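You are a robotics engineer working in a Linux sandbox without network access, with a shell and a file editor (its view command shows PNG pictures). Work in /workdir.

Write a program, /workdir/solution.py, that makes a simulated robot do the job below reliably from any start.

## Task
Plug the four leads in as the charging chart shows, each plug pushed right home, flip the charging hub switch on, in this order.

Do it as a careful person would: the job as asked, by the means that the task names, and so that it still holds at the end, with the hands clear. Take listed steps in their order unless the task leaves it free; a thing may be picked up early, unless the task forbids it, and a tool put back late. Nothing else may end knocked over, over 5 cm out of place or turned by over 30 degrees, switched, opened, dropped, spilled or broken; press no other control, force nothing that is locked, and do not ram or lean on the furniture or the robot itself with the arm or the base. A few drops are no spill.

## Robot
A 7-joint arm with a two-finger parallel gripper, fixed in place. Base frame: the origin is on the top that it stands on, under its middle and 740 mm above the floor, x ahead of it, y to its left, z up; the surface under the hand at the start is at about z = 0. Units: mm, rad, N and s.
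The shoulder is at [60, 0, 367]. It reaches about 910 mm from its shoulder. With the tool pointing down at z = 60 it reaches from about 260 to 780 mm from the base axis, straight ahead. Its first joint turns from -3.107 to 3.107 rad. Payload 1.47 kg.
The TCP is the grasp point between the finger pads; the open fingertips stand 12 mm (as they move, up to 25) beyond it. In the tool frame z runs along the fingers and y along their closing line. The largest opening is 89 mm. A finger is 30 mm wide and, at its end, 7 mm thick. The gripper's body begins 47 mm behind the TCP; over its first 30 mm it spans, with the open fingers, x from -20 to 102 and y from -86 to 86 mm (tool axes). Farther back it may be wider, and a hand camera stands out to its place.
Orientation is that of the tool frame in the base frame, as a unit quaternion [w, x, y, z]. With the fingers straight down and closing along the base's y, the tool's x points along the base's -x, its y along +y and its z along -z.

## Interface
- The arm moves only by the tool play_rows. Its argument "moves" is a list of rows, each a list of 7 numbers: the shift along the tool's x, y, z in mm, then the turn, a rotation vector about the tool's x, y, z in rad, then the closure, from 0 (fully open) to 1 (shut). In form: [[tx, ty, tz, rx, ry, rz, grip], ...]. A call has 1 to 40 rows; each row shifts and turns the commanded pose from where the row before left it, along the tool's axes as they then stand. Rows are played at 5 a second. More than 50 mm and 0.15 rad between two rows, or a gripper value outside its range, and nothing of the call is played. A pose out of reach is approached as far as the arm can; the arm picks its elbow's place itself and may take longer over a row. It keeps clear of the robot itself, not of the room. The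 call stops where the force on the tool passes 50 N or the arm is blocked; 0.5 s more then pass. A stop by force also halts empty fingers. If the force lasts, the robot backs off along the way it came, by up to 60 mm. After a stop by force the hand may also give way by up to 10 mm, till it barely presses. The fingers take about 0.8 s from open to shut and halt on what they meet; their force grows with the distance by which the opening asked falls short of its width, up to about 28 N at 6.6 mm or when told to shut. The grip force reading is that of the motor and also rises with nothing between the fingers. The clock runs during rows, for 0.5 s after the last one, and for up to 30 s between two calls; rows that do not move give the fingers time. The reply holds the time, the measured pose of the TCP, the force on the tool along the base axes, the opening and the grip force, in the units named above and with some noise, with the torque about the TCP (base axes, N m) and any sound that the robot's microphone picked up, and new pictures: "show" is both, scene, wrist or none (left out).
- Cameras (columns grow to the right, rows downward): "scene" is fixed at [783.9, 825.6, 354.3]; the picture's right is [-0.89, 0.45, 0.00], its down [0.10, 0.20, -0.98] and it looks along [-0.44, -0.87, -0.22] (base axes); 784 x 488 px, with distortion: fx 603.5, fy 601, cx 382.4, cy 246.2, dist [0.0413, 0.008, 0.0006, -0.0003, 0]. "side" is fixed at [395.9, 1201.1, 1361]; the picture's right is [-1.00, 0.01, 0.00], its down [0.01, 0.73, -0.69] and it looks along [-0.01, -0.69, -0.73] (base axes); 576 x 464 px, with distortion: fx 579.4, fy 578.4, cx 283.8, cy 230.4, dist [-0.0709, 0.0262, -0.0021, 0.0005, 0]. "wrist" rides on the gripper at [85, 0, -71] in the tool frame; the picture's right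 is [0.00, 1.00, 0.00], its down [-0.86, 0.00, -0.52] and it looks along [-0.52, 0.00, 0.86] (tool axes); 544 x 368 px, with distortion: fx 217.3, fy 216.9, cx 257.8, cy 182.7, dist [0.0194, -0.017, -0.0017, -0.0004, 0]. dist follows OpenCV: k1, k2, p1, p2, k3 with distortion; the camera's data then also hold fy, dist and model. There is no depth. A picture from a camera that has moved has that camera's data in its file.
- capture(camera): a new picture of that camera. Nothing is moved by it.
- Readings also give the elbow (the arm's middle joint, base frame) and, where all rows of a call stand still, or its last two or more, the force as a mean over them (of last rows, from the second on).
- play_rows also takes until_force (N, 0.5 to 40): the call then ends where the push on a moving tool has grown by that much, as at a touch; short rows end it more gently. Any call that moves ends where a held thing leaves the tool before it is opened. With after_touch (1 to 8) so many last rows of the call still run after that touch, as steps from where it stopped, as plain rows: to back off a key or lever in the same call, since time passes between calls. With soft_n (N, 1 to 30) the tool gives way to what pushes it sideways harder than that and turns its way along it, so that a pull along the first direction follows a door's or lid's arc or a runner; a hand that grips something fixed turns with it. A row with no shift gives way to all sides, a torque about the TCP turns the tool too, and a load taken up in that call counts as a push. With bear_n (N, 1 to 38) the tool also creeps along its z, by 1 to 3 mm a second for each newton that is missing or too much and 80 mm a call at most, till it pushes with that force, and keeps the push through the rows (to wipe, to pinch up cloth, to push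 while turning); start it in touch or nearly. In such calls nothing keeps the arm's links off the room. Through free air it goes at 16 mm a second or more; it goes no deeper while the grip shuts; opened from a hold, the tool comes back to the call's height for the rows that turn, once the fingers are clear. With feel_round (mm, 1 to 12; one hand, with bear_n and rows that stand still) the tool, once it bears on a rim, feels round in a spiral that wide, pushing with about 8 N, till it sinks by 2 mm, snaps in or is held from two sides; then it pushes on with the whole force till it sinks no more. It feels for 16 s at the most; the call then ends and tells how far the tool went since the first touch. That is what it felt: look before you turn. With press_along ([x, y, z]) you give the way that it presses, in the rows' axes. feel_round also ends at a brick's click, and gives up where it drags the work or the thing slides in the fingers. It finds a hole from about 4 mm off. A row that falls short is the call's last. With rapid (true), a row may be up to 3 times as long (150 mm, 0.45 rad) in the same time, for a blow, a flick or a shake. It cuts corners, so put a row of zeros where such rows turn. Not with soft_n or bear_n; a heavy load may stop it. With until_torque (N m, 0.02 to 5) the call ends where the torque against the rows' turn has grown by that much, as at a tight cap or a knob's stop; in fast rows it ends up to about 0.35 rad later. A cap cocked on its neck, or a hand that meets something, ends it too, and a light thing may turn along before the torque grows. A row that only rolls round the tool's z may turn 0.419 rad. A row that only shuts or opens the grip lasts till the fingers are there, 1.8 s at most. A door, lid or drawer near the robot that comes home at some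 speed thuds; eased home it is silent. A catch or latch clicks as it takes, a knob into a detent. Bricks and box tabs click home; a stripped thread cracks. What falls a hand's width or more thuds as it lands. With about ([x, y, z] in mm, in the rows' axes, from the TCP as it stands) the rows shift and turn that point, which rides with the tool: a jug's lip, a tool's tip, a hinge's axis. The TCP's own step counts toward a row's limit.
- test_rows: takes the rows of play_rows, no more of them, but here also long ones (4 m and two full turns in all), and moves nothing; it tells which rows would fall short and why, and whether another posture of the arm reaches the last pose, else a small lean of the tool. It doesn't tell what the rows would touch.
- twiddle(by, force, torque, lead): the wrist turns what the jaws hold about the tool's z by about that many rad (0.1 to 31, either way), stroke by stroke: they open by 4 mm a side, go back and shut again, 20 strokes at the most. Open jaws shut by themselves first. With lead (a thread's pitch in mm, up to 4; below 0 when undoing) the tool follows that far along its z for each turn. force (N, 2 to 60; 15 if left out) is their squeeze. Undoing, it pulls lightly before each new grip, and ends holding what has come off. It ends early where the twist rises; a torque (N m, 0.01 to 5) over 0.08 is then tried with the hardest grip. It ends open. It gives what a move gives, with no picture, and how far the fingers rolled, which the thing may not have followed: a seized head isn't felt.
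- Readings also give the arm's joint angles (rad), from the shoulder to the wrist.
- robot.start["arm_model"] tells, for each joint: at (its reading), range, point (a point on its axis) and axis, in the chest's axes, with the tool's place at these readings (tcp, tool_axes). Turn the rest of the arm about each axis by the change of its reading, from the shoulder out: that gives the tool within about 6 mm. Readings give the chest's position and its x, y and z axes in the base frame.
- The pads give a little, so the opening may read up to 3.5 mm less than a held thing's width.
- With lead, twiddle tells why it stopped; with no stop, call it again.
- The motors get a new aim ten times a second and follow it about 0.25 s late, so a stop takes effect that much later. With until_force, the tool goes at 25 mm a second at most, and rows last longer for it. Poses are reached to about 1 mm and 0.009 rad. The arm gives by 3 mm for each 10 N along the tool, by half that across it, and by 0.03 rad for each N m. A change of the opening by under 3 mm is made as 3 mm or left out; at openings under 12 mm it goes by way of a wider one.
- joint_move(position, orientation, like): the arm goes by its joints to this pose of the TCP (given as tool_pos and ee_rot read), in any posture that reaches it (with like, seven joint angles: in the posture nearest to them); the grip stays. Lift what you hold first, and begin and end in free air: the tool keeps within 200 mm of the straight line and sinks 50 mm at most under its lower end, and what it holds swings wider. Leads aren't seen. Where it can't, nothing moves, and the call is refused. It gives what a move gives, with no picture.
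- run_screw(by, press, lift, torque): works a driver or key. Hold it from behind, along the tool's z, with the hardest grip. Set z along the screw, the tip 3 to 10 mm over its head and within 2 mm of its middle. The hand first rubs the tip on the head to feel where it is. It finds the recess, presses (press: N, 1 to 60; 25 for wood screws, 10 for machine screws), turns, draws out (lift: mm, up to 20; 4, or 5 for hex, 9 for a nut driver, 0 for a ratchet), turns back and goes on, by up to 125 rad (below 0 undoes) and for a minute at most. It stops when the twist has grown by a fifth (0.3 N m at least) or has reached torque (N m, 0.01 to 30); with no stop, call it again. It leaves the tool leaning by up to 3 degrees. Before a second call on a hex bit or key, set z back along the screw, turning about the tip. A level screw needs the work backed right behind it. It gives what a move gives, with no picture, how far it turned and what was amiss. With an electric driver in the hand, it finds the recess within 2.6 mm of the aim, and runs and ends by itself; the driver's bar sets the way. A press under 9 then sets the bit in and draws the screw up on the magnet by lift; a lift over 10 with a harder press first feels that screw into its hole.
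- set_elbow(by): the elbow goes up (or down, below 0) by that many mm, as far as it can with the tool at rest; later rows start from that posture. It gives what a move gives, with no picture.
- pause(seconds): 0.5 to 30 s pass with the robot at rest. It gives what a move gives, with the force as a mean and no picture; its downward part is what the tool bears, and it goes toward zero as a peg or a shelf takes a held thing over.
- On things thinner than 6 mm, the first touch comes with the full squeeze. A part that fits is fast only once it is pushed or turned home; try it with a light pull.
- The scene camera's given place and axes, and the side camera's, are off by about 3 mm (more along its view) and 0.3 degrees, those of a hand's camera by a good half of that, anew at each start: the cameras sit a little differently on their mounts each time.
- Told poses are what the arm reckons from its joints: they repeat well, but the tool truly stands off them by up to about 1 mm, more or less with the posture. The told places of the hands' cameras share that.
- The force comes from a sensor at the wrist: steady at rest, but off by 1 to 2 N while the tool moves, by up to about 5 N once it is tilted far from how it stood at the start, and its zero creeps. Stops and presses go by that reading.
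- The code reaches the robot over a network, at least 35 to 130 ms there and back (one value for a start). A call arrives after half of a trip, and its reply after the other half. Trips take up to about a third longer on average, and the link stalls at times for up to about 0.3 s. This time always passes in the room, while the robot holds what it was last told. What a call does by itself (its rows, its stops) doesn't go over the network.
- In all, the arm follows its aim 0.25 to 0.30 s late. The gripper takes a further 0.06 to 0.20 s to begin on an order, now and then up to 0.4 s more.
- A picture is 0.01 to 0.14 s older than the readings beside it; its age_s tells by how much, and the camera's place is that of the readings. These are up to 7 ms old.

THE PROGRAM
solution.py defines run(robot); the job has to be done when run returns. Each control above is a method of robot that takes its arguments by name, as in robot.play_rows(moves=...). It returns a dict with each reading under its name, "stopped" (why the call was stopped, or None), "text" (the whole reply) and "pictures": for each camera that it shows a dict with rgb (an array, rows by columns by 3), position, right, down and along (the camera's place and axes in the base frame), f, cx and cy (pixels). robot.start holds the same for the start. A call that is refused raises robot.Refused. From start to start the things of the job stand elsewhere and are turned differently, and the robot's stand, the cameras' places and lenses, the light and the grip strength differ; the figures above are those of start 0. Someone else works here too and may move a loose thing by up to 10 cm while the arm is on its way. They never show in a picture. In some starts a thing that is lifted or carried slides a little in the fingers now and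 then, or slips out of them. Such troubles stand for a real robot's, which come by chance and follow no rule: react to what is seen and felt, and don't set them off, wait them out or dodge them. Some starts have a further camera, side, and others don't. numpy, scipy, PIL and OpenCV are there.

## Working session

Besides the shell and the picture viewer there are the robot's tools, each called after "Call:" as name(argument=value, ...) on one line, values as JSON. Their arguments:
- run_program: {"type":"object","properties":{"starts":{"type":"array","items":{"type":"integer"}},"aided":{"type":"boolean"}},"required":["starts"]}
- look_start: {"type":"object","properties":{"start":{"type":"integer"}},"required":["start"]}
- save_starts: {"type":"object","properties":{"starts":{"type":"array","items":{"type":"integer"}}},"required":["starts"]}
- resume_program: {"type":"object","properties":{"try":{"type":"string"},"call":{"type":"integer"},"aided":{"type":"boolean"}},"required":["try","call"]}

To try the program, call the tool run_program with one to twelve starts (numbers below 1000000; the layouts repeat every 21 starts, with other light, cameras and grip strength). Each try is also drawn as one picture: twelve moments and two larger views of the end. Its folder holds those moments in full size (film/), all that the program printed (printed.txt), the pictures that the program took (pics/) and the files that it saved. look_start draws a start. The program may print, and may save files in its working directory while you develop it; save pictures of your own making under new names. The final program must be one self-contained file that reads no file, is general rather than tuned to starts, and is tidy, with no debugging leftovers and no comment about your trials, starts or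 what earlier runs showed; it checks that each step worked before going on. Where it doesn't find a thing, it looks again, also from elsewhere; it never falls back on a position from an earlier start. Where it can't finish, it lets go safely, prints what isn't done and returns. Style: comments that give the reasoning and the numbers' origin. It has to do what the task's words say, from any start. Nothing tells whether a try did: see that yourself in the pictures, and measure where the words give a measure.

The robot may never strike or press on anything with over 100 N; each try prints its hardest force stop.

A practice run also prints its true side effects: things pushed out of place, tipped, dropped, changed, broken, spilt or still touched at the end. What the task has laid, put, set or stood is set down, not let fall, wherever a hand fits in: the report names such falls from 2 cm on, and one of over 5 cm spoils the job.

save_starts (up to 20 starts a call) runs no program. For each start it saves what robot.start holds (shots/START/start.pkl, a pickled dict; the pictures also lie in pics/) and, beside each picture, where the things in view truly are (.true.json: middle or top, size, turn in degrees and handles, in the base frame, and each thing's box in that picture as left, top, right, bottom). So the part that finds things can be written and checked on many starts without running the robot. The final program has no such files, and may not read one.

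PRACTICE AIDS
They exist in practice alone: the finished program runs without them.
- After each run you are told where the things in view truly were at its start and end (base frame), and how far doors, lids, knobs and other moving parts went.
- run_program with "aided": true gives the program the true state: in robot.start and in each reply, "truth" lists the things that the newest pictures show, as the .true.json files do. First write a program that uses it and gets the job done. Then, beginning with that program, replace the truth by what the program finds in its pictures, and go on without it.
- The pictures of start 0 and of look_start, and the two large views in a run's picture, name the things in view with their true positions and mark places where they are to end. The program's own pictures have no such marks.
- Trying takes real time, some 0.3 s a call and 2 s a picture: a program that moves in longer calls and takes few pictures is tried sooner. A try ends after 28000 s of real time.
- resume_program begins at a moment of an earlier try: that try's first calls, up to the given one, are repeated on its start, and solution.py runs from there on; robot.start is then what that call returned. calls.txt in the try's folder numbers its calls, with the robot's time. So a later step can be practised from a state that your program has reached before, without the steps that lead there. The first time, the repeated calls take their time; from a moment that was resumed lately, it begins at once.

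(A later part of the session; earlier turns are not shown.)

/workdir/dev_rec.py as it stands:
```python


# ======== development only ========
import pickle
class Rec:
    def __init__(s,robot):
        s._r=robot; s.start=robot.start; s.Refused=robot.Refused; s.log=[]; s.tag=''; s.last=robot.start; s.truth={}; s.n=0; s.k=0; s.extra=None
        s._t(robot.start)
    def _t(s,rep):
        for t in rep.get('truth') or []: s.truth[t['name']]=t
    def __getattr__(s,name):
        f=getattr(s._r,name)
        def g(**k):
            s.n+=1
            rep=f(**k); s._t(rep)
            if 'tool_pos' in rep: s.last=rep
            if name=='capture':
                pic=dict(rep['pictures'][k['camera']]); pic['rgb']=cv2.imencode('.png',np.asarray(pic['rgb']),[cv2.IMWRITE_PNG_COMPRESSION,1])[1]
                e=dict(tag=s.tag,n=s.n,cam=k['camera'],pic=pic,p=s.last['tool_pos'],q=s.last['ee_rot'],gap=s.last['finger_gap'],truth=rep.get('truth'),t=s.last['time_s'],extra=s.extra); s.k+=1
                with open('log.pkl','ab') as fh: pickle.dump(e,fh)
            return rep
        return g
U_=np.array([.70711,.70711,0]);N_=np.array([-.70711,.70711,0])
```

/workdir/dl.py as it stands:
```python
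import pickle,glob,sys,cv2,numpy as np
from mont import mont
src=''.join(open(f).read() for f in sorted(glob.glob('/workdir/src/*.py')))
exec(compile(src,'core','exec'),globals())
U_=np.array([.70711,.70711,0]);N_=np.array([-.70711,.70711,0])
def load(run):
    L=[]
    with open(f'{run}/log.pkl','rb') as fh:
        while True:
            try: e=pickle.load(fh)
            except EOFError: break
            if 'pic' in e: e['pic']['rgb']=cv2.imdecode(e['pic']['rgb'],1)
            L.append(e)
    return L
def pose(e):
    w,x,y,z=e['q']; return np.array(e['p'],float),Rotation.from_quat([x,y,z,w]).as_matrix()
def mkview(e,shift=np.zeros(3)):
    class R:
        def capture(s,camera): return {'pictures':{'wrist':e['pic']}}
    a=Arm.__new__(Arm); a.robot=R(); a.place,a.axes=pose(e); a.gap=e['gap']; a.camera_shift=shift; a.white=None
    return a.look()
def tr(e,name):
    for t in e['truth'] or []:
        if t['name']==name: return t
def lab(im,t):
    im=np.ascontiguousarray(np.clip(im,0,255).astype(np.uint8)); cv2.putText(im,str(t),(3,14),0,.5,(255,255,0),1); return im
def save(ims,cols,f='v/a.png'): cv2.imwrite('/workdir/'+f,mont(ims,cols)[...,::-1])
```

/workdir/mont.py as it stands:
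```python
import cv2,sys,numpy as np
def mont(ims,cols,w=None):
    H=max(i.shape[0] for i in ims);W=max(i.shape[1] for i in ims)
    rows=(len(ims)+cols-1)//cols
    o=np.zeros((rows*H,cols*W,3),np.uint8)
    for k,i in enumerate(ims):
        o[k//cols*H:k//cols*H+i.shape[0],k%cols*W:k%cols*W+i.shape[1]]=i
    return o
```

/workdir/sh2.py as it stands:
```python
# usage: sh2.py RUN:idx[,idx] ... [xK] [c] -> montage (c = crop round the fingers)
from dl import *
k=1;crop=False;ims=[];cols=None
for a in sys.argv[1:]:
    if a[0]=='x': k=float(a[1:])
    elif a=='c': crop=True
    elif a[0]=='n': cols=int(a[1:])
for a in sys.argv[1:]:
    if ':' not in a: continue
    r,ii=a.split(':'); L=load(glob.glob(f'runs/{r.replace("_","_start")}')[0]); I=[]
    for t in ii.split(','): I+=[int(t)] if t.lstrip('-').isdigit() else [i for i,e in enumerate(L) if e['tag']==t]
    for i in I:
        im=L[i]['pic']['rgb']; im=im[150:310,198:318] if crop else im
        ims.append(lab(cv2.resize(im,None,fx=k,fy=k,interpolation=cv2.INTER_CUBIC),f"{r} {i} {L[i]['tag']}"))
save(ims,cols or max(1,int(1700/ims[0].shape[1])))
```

View /workdir/v/a.png

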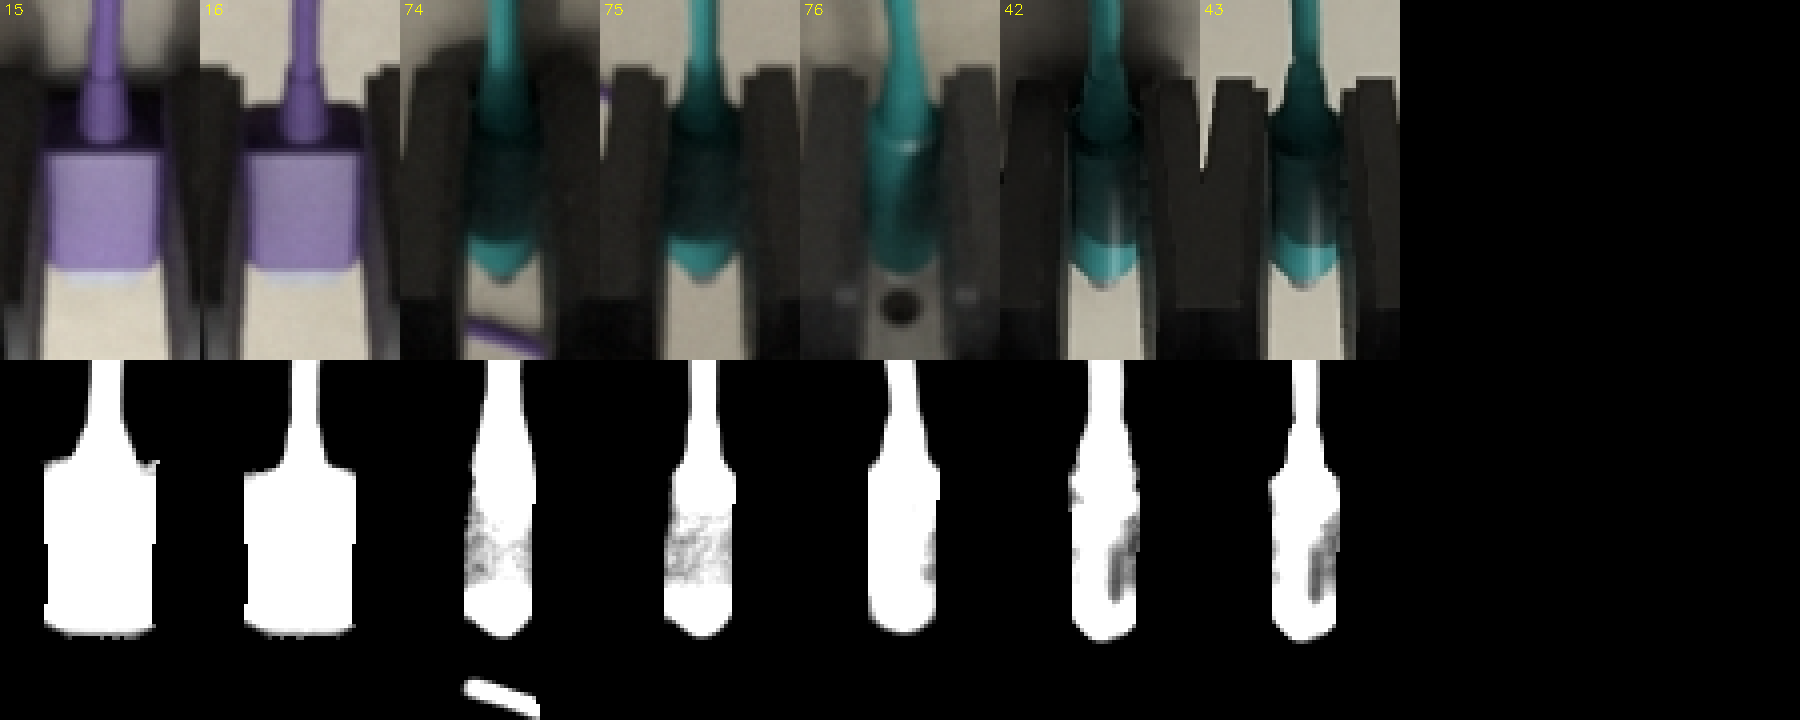

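```bash
cd /workdir && cat > mv.py <<'E'
# when did things other than leads move?
from dl import *
for r in sorted(glob.glob(f'runs/{sys.argv[1]}*')):
    last={}
    for i,e in enumerate(load(r)):
        for t in e['truth'] or []:
            if 'plug' in t['name'] or 'lead' in t['name'] or 'switch' in t['name']: continue
            c=np.array(t['centre'],float)
            if t['name'] in last and np.linalg.norm(c-last[t['name']][0])>2: print(r[5:],t['name'],last[t['name']],'->',c,i,e['tag'],e['t'])
            last[t['name']]=(c,i)
E
python3 mv.py 012; python3 mv.py 010; grep " switch " runs/012_start19/dev.txt | cut -c12-100; python3 sh2.py 012_5:47,48 012_7:45,49 c x2 n4; cp v/a.png v/b.png;  python3 sh2.py 012_1:switch0,switch1 012_7:switch0,switch1 n4;  python3 - <<'E'
import cv2,numpy as np
a=cv2.imread('/workdir/v/a.png');b=cv2.imread('/workdir/v/b.png'); a=np.hstack([cv2.resize(a[100:368,k*544+140:k*544+380],None,fx=1.6,fy=1.6) for k in range(4)]);w=max(a.shape[1],b.shape[1])
p=lambda i:np.pad(i,((0,0),(0,w-i.shape[1]),(0,0)))
cv2.imwrite('/workdir/v/a.png',np.vstack([p(b),p(a)]))
E
```

```text
 switch [-0.24 -0.66 -1.52] [0.0 -0.1 -0.3] heard: click
```

View /workdir/v/a.png

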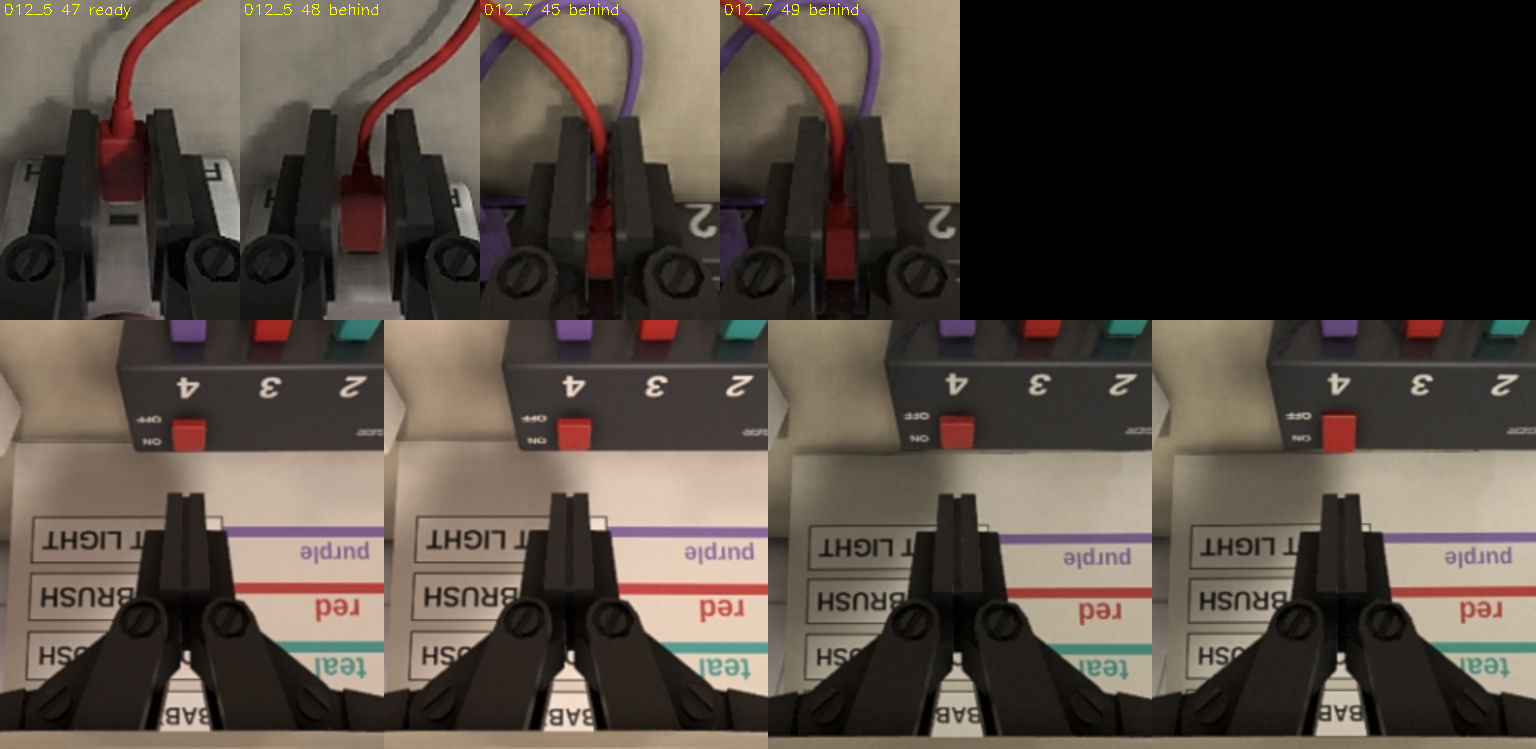

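```bash
cd /workdir; ls; wc -l src/*.py; cat build.sh; cat src/a_head.py src/b_arm.py
```

```text
__pycache__
build.sh
c1.py
dev_job.py
dev_rec.py
dev_res.py
dl.py
ed.py
k1.py
k2.py
kin.py
lib0.py
m1.py
m2.py
m3.py
m4.py
m5.py
m6.py
m7.py
mkres.py
mont.py
mv.py
p1.py
p10.py
p11.py
p12.py
p13.py
p2.py
p3.py
p4.py
p5.py
p6.py
p7.py
p8.py
p9.py
pics
q1.py
q2.py
q3.py
q4.py
q5.py
runs
seg.sh
sh.py
sh2.py
sh3.py
shots
showlog.py
solution.py
src
start0
sum.sh
t1.py
t2.py
t3.py
t4.py
v
v1.py
x1.py
x2.py
  117 src/a_head.py
  183 src/b_arm.py
  174 src/c_plugs.py
   70 src/d_room.py
  225 src/e_sight.py
   72 src/f_hand.py
  236 src/g_job.py
  422 src/h_work.py
 1499 total
#!/bin/sh
# dev build: sh build.sh dev_job.py ; final: sh build.sh
cd /workdir
if [ -n "$1" ]; then cat src/*.py dev_rec.py "$@" > solution.py; else cat src/*.py > solution.py; fi
python3 -m py_compile solution.py
"""Plug four leads into a charging hub and its docks as the chart shows, then switch the hub on.

The hand camera finds the hub, the docks, the chart and the plugs. Each plug is taken from above
by its sides, measured in the fingers, lined up with its socket and pushed till it snaps home.
A plug that lies badly is first laid out in the open. Units are mm, rad and N.
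"""
import itertools

import cv2
import numpy as np
from scipy import ndimage
from scipy.optimize import least_squares
from scipy.spatial.transform import Rotation

UP = np.array([0.0, 0.0, 1.0])


class Trouble(Exception):
    """A step did not work out; the caller looks again or tries another way."""


# ---------------------------------------------------------------- geometry

def unit(v):
    return v / np.linalg.norm(v)


def heading(yaw):
    return np.array([np.cos(yaw), np.sin(yaw), 0.0])


def wrap(angle):
    return (angle + np.pi) % (2 * np.pi) - np.pi


def turn(rotvec):
    return cv2.Rodrigues(np.asarray(rotvec, float))[0]


def turn_between(a, b):
    """The rotation vector, in a's axes, that takes the frame a to the frame b."""
    return Rotation.from_matrix(a.T @ b).as_rotvec()


def yaw_of(v):
    return np.arctan2(v[1], v[0])


def frame(yaw, roll=0.0):
    """Axes of a thing whose x points along yaw and that is rolled about its x."""
    return turn([0, 0, yaw]) @ turn([roll, 0, 0])


def tool_frame(yaw, lean=0.0, roll=0.0):
    """Fingers down and the camera looking along yaw; lean puts the fingertips ahead of the wrist."""
    return frame(yaw, roll) @ turn([0, -lean, 0]) @ np.diag([-1.0, 1.0, -1.0])


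def box_points(x, y, z, spacing=14.0):
    """Points spread over the faces of the box that spans the three ranges."""
    axes = [np.linspace(a, b, int(np.ceil(abs(b - a) / spacing)) + 1) for a, b in (x, y, z)]
    grid = np.stack(np.meshgrid(*axes, indexing="ij"), -1)
    shell = np.ones(grid.shape[:3], bool)
    shell[1:-1, 1:-1, 1:-1] = False
    return grid[shell]


def box_distance(points, low, high):
    """Distance of points from an axis-aligned box, below zero inside it."""
    d = np.maximum(low - points, points - high)
    return np.linalg.norm(np.maximum(d, 0), axis=-1) + np.minimum(d.max(-1), 0)


class View:
    """A picture with its camera's model; shift corrects the camera's told place."""

    def __init__(self, picture, shift=0.0):
        self.rgb = np.asarray(picture["rgb"], np.float32)
        self.place = np.asarray(picture["position"], float) + shift
        u, _, v = np.linalg.svd(np.array([picture[k] for k in ("right", "down", "along")], float))
        self.axes = u @ v
        self.focal = np.array([picture["f"], picture.get("fy", picture["f"])])
        self.centre = np.array([picture["cx"], picture["cy"]]) - 0.5       # counted from the first pixel's middle
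        self.dist = np.asarray(picture.get("dist", np.zeros(5)), float)
        self.free = np.ones(self.rgb.shape[:2], np.float32)     # 0 where the hand hides the room
        self.leads = np.zeros_like(self.free)                   # 1 where a lead shows; see paint

    def pixel(self, points):
        q = (np.asarray(points, float) - self.place) @ self.axes.T
        depth = np.maximum(q[..., 2], 1.0)
        x, y = q[..., 0] / depth, q[..., 1] / depth
        k1, k2, p1, p2, k3 = self.dist
        r = np.minimum(x * x + y * y, 2.6)      # the lens model folds back beyond the picture's corners
        g = 1 + r * (k1 + r * (k2 + r * k3))
        bent = np.stack([x * g + 2 * p1 * x * y + p2 * (r + 2 * x * x),
                         y * g + p1 * (r + 2 * y * y) + 2 * p2 * x * y], -1)
        return bent * self.focal + self.centre

    def ray(self, pixels):
        pixels = np.asarray(pixels, float)
        matrix = np.array([[self.focal[0], 0, self.centre[0]], [0, self.focal[1], self.centre[1]], [0, 0, 1]])
        flat = cv2.undistortPoints(pixels.reshape(-1, 1, 2), matrix, self.dist).reshape(pixels.shape)
        rays = np.concatenate([flat, np.ones(flat.shape[:-1] + (1,))], -1) @ self.axes
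        return rays / np.linalg.norm(rays, axis=-1, keepdims=True)

    def on_plane(self, pixels, point, normal):
        rays = self.ray(pixels)
        return self.place + rays * ((point - self.place) @ normal / (rays @ normal))[..., None]

    def sample(self, image, points):
        """The image's values where a grid of points shows; zero outside the picture."""
        at = np.clip(self.pixel(points), -9, 9999).astype(np.float32)
        return cv2.remap(image, at[..., 0], at[..., 1], cv2.INTER_LINEAR)


def plane_grid(origin, across, along, columns, rows):
    return origin + columns[None, :, None] * across + rows[:, None, None] * along


# ---------------------------------------------------------------- the arm

FULL_OPENING = 89.0
FINGER_HALF = 15.0                          # a finger is 30 wide
CAMERA_AT = np.array([85.0, 0.0, -70.0])    # the hand camera's place in the tool frame
SWIVELS = (0.7, 1.05, 0.4)      # elbow swung this far to the right: clear of the shoulder's and wrist's dead points
NEUTRAL = np.array([-1.3, 0.6, 1.4, 2.45, -1.0, 0.8, -1.5])     # such a posture, ahead of the base


def finger_reach(gap):
    """How far the fingertips stand beyond the TCP; felt on the table at five openings."""
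    return np.interp(gap, [0, 27, 44, 70, 89], [25.6, 25.6, 24.3, 19.5, 13.0])


def hand_boxes(gap):
    """The hand as boxes in the tool frame, measured in side pictures; the fingertips come first."""
    tip, inner = finger_reach(gap), gap / 2
    knuckle = 62 + 24 * gap / FULL_OPENING
    boxes = []
    for x, y, z in (((-15, 15), (inner, inner + 7), (tip - 14, tip)),
                    ((-16, 16), (inner, inner + 14), (tip - 45, tip - 14)),
                    ((-13, 13), (inner, (inner + knuckle) / 2 + 8), (tip - 58, tip - 42)),
                    ((-13, 13), (min(inner, 20), knuckle), (-65, tip - 58))):
        boxes += [(x, y, z), (x, (-y[1], -y[0]), z)]
    return boxes + [((-28, 28), (-52, 52), (-85, -44)), ((-39, 39), (-56, 56), (-150, -85)),
                    ((-59, -39), (-22, 22), (-117, -80)),       # a box on the body's front
                    ((72, 108), (-16, 16), (-96, -61)),         # the camera
                    ((39, 75), (-7, 7), (-125, -85)),           # its strut
                    ((-42, 42), (-42, 42), (-260, -150))]       # the wrist


class Kinematics:
    """The arm's joints as robot.start describes them."""

    def __init__(self, start):
        model, chest = start["arm_model"], np.array(start["chest position"])
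        self.zero, self.limits = np.array(model["at"]), np.array(model["range"])
        self.points = np.array(model["point"]) + chest
        self.axes = np.array([unit(np.array(a)) for a in model["axis"]])
        self.tcp, self.tool = np.array(model["tcp"]) + chest, np.array(model["tool_axes"]).T

    def forward(self, joints):
        """The tool's place and axes, and a point on each joint's axis."""
        rot, shift, points = np.eye(3), np.zeros(3), []
        for point, axis, angle in zip(self.points, self.axes, joints - self.zero):
            points.append(rot @ point + shift)
            step = turn(axis * angle)
            shift = shift + rot @ (point - step @ point)
            rot = rot @ step
        return rot @ self.tcp + shift, rot @ self.tool, np.array(points)

    @staticmethod
    def swivel(points):
        """How far the elbow is swung to the right about the line from shoulder to wrist."""
        line = unit(points[5] - points[1])
        up = unit(UP - line * line[2])
        elbow = points[3] - points[1]
        return np.arctan2(elbow @ np.cross(line, up), elbow @ up)

    def solve(self, place, axes, swivel):
        """Joint angles for a pose, followed out from the neutral posture; None if it is too far."""
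        def miss(joints, goal, goal_axes):
            p, r, points = self.forward(joints)
            return np.r_[p - goal, 200 * turn_between(goal_axes, r), 60 * (self.swivel(points) - swivel)]

        joints = NEUTRAL
        first, first_axes, _ = self.forward(joints)
        spin = turn_between(first_axes, axes)
        for share in (0.33, 0.67, 1.0):
            goal = (first + share * (place - first), first_axes @ turn(share * spin))
            fit = least_squares(miss, joints, args=goal, max_nfev=15)
            joints = fit.x
        return joints if np.abs(fit.fun[:6]).max() < 1 else None

    def posture(self, place, axes):
        """Joint angles with room to spare at every joint, if need be with the hand turned the long way round."""
        solutions = []
        for k in range(2 * len(SWIVELS)):
            if k < len(SWIVELS):
                solutions.append(self.solve(place, axes, SWIVELS[k]))
            joints = solutions[k % len(SWIVELS)]
            if joints is None:
                continue
            if k >= len(SWIVELS):
                joints = np.r_[joints[:6], wrap(joints[6])]
            if np.all((joints > self.limits[:, 0] + 0.08) & (joints < self.limits[:, 1] - 0.06)):
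                return joints
        return None


class Arm:
    """Moves in the base frame, keeping track of the commanded pose that the rows add to."""

    def __init__(self, robot):
        self.robot = robot
        self.kinematics = Kinematics(robot.start)
        self.camera_shift = np.zeros(3)     # true less told place of the hand camera, tool frame
        self.opening = FULL_OPENING
        self.sounds = ""
        self.note(robot.start)
        self.aim, self.aim_axes = self.place, self.axes

    def note(self, reply):
        w, x, y, z = reply["ee_rot"]
        self.place = np.array(reply["tool_pos"], float)
        self.axes = Rotation.from_quat([x, y, z, w]).as_matrix()
        self.force = np.array(reply["force"], float)
        self.gap = reply["finger_gap"]
        self.joints = np.array(reply["joint angles"], float)
        self.stopped = reply["stopped"]
        self.sounds += " ".join(line for line in reply["text"].splitlines() if line.startswith("heard"))

    def heard(self, sound):
        return sound in self.sounds

    def rows(self, poses, step=40.0, spin=0.13, start=None):
        place, axes = start or (self.aim, self.aim_axes)
        closure = float(np.clip(1 - self.opening / FULL_OPENING, 0, 1))
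        rows = []
        for goal, goal_axes in poses:
            shift, rotvec = goal - place, turn_between(axes, goal_axes)
            count = int(max(1, np.ceil(np.linalg.norm(shift) / step), np.ceil(np.linalg.norm(rotvec) / spin)))
            for k in range(count):
                now = axes @ turn(rotvec * k / count)
                rows.append([*map(float, now.T @ shift / count), *map(float, rotvec / count), closure])
            place, axes = goal, goal_axes
        return rows

    def play(self, rows, **options):
        """Plays rows; False if the robot stopped early or fell short."""
        for first in range(0, len(rows), 40):
            part = rows[first:first + 40]
            self.note(self.robot.play_rows(moves=part, **options))
            for row in part:
                self.aim = self.aim + self.aim_axes @ row[:3]
                self.aim_axes = self.aim_axes @ turn(row[3:6])
            off, twist = self.place - self.aim, turn_between(self.aim_axes, self.axes)
            load = np.linalg.norm(self.force)
            # The arm gives by up to 0.7 mm for each newton; more than that is a row that fell short.
            short = np.linalg.norm(off) > 4 + 0.8 * load or np.linalg.norm(twist) > 0.04 + 0.003 * load
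            if self.stopped or short:
                self.aim, self.aim_axes = self.place, self.axes
                return False
            if load < 2.5:      # in free air the readings scatter round the robot's aim: follow them slowly
                self.aim, self.aim_axes = self.aim + 0.3 * off, self.aim_axes @ turn(0.3 * twist)
        return True

    def move(self, poses, step=40.0, spin=0.13, **options):
        return self.play(self.rows(poses, step, spin), **options)

    def shift(self, by, step=40.0, **options):
        return self.move([(self.aim + by, self.aim_axes)], step, **options)

    def reaches(self, poses):
        """Whether the robot says that it can follow these poses from where it stands."""
        try:
            reply = self.robot.test_rows(moves=self.rows(poses, 400.0, 1.0))
        except self.robot.Refused:
            return False
        return "every row is in reach" in reply["text"]

    def grip(self, opening):
        self.opening = opening
        self.play(self.rows([(self.aim, self.aim_axes)] * 3))

    def take_posture(self, place, axes, joints):
        x, y, z, w = map(float, Rotation.from_matrix(axes).as_quat())
        self.note(self.robot.joint_move(position=[*map(float, place)], orientation=[w, x, y, z],
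                                        like=[*map(float, joints)]))
        self.aim, self.aim_axes = self.place, self.axes

    def look(self):
        """A picture from the hand camera, with what the hand hides marked."""
        picture = self.robot.capture(camera="wrist")["pictures"]["wrist"]
        view = View(picture, self.axes @ self.camera_shift)
        for box in hand_boxes(self.gap)[:9]:
            corners = np.array(list(itertools.product(*box))) @ self.axes.T + self.place
            outline = cv2.convexHull(np.clip(view.pixel(corners), -3000, 3000).round().astype(np.int32))
            cv2.fillConvexPoly(view.free, outline, 0.0)
        view.tool = (self.place, self.axes)
        return view
```

```bash
cd /workdir; cat src/c_plugs.py
```

```text
# ---------------------------------------------------------------- plugs and leads in pictures

BODY = 30.0             # a plug's body is this long; 10 of strain relief follow, then the cable
BEVEL = 1.7             # the body's edges are rounded off by about this
CABLE = 4.0             # the cable's thickness


class Shape:
    """A kind of plug. Its frame lies in the body's front face, x along the tip, y across the flat."""

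    def __init__(self, name, width, height, tip, tip_width, tip_height):
        self.name, self.width, self.height, self.tip = name, width, height, tip
        self.round = width == height
        body = [self.ring(x, width - 2 * less, height - 2 * less, self.round)
                for x, less in ((0, BEVEL), (-BEVEL, 0), (BEVEL - BODY, 0), (-BODY, BEVEL))]
        relief = [self.ring(-BODY, 7, 7, True), self.ring(-BODY - 10, 4.5, 4.5, True)]
        metal = [self.ring(x, tip_width, tip_height, self.round) for x in (0, tip)]
        self.parts = [np.concatenate(part) for part in (body, relief, metal)]

    @staticmethod
    def ring(x, width, height, rounded):
        if rounded:
            return np.array([[x, width / 2 * np.cos(a), height / 2 * np.sin(a)] for a in np.arange(12) * np.pi / 6])
        return np.array([[x, y * (width / 2 - less), z * (height / 2 - BEVEL + less)]
                         for y in (-1, 1) for z in (-1, 1) for less in (0, BEVEL)])

    def rest(self, roll):
        """The height of the axis when the plug lies on the table, flat or on edge."""
        return (self.width if roll else self.height) / 2


# Sizes as measured in close pictures.
WIDE = Shape("wide", 17.0, 10.0, 9.0, 12.0, 4.5)
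NARROW = Shape("narrow", 14.0, 9.0, 6.0, 8.5, 3.0)
ROUND = Shape("round", 11.0, 11.0, 10.0, 5.5, 5.5)


def chroma(rgb, white):
    """Colour as a complex number: its angle is the hue, which shade and blur leave alone."""
    r = rgb / white
    return (r[..., 0] - (r[..., 1] + r[..., 2]) / 2 + 0.866j * (r[..., 1] - r[..., 2])) / (r.mean(-1) + 0.1)


def paint(view, white, colours):
    """Gives the view one layer for each lead colour: how far each pixel is covered by it."""
    tint = chroma(cv2.GaussianBlur(view.rgb, (0, 0), 0.5), white)
    apart = np.array([np.abs(np.angle(tint / colour)) for colour in colours])
    nearest = apart.argmin(0)
    # Highlights keep about half of a lead's saturation; the table shows less than a tenth.
    view.layers = [(np.clip((np.abs(tint) / abs(colour) - 0.2) / 0.35, 0, 1)
                    * (nearest == k) * (apart[k] < 0.45) * view.free).astype(np.float32)
                   for k, colour in enumerate(colours)]
    view.leads = np.max(view.layers, 0)


def inside(outline, pixels):
    """How many pixels deep each pixel lies inside the convex hull of the outline's points."""
    hull = outline[cv2.convexHull(outline.astype(np.float32), returnPoints=False)[:, 0]]
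    edges = np.roll(hull, -1, 0) - hull
    normals = np.c_[-edges[:, 1], edges[:, 0]] / (np.linalg.norm(edges, axis=1)[:, None] + 1e-9)
    return (pixels @ normals.T - (hull * normals).sum(1)).min(1)


class Plug:
    """A plug's pose; misfit tells how badly its outline matched the pictures (0 is perfect)."""

    def __init__(self, colour, shape, place, yaw, roll=0.0):
        self.colour, self.shape, self.place = colour, shape, np.asarray(place, float)
        self.yaw, self.roll, self.axes = yaw, roll, frame(yaw, roll)
        self.width = shape.height if roll else shape.width      # as it lies: flat, or on edge
        self.middle = self.at(-BODY / 2)
        self.misfit = np.inf

    def at(self, x):
        return self.place + x * self.axes[:, 0]

    def depth(self, view, pixels, part):
        return inside(view.pixel(self.shape.parts[part] @ self.axes.T + self.place), pixels)

    def cover(self, view, pixels, blur):
        """How far the plug's coloured parts would cover these pixels."""
        depth = np.maximum(self.depth(view, pixels, 0), self.depth(view, pixels, 1))
        if (view.place - self.place) @ self.axes[:, 0] > 0:     # seen from ahead, the metal tip hides some
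            depth = np.minimum(depth, -self.depth(view, pixels, 2))
        return 0.5 + 0.5 * np.tanh((depth + 0.1) / blur)

    def window(self, view, margin):
        """The pixels round the plug, and what they show: its colour's cover and a weight."""
        scale = view.focal[0] / np.linalg.norm(self.middle - view.place)
        outline = view.pixel(np.concatenate(self.shape.parts[:2]) @ self.axes.T + self.place)
        low = np.maximum(outline.min(0) - margin * scale, 0).astype(int)
        high = np.minimum(outline.max(0) + margin * scale, np.array(view.free.shape[::-1]) - 1).astype(int)
        pixels = np.stack(np.meshgrid(np.arange(low[0], high[0] + 1), np.arange(low[1], high[1] + 1)), -1).reshape(-1, 2)
        cable = view.pixel(Shape.ring(0, 12, 12, True)[:, None] @ self.axes.T + [self.at(-BODY - 9), self.at(-BODY - 30)])
        pixels = pixels[(inside(outline, pixels) > -margin * scale) & (inside(cable.reshape(-1, 2), pixels) < 0)]
        column, row = pixels.T
        own = view.layers[self.colour][row, column]
        others = ndimage.grey_dilation(view.leads - view.layers[self.colour], 3)[row, column]
        return pixels.astype(float), own, view.free[row, column] * (1 - others) / scale

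    def fitted(self, views, table):
        """The pose, resting on a surface of that height, that best explains the outline."""
        def posed(v):
            middle = np.r_[v[:2], table + self.shape.rest(self.roll)]
            return Plug(self.colour, self.shape, middle + BODY / 2 * heading(v[2]), v[2], self.roll)

        def misses(v, windows, blur):
            plug = posed(v)
            parts = [(plug.cover(view, pixels, blur) - own) * weight for view, (pixels, own, weight) in zip(views, windows)]
            return np.concatenate(parts + [(v - first) * [0.02, 0.02, 0.3]])    # a weak pull toward the first guess

        v = first = np.r_[self.middle[:2], self.yaw]
        for margin, blur in ((7, 1.8), (4, 0.8)):
            windows = [posed(v).window(view, margin) for view in views]
            v = least_squares(misses, v, args=(windows, blur), x_scale=[1, 1, 0.05], max_nfev=12, ftol=1e-3).x
        plug = posed(v)
        wrong = area = 0.0
        for view in views:
            pixels, own, weight = plug.window(view, 3)
            cover = plug.cover(view, pixels, 0.8)
            wrong += ((cover - own) ** 2) @ weight ** 2
            area += cover @ weight ** 2
        whole = len(views) * BODY * plug.width
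        plug.misfit = (wrong + 0.3 * max(0.0, 0.9 * whole - area)) / whole    # what is hidden counts a little
        plug.misfit += 0.05 * bool(self.roll)                                 # plugs seldom lie on edge
        return plug


def spot_plugs(view, colour, shape, table, usable, count=3):
    """Rough poses of plugs of one colour and shape that lie on the table, by a template on its plane."""
    cell = 1.5
    steps = np.arange(-400, 400, cell)
    centre = view.on_plane(view.centre, table * UP, UP)
    grid = plane_grid(np.r_[(centre[:2] + view.place[:2]) / 2, table + shape.height / 2], heading(0), heading(np.pi / 2), steps, steps)
    own = view.sample(view.layers[colour], grid) * usable(grid)
    rows, columns = np.nonzero(ndimage.uniform_filter(own, 6) > 0.55)
    if not len(rows):
        return []
    crop = np.s_[max(rows.min() - 25, 0):rows.max() + 25, max(columns.min() - 25, 0):columns.max() + 25]
    own, grid = own[crop], grid[crop]
    x, y = np.meshgrid(*[np.arange(-22, 23) * cell] * 2)
    yaws = np.arange(36) * np.pi / 18
    scores = []
    for yaw in yaws:
        along, across = x * np.cos(yaw) + y * np.sin(yaw), np.abs(y * np.cos(yaw) - x * np.sin(yaw))
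        body = (np.abs(along) < BODY / 2) & (across < shape.width / 2)
        tail = (along <= -BODY / 2) & (along > -BODY / 2 - 14) & (across < 3)
        rim = (np.abs(along) < BODY / 2 + 7) & (across < shape.width / 2 + 5) & ~body & ~tail
        scores.append(cv2.filter2D(own, -1, ((1.0 * body + 1.0 * tail - 0.8 * rim) / (body | tail).sum()).astype(np.float32)))
    best, turned = np.max(scores, 0), np.argmax(scores, 0)
    peaks = np.argwhere((best == ndimage.maximum_filter(best, 13)) & (best > 0.35))
    peaks = sorted(map(tuple, peaks), key=lambda peak: -best[peak])[:count]
    return [Plug(colour, shape, grid[peak] + BODY / 2 * heading(yaws[turned[peak]]), yaws[turned[peak]], roll)
            for peak in peaks for roll in ((0.0,) if shape.round else (0.0, np.pi / 2))]


def follow_cable(views, plug, table, length):
    """Points on the cable behind a plug, each with the way toward the plug and the length of cable up to it."""
    point, yaw, passed = np.r_[plug.at(-BODY - 8)[:2], table + CABLE / 2], plug.yaw, []
    bends = np.linspace(-0.6, 0.6, 17)
    for run in range(int(BODY / 2) + 18, length, 10):
        view = next((view for view in views if view.sample(view.free, point[None, None] - 14 * heading(yaw)) > 0.9), views[-1])
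        ahead = np.array([point - np.outer((6, 10, 14), heading(yaw + bend)) for bend in bends])
        cover = view.sample(view.layers[plug.colour], ahead).mean(1)
        if cover.max() > 0.5:
            best = np.argmax(ndimage.uniform_filter1d(cover, 3) - 0.2 * np.abs(bends))
            yaw += bends[best]
            passed.append((ahead[best, 1], yaw, run, view))
        elif view.sample(view.leads, ahead)[len(bends) // 2].max() < 0.5:   # lost, not just crossed by another
            break
        point = point - 10 * heading(yaw)
    return passed
```

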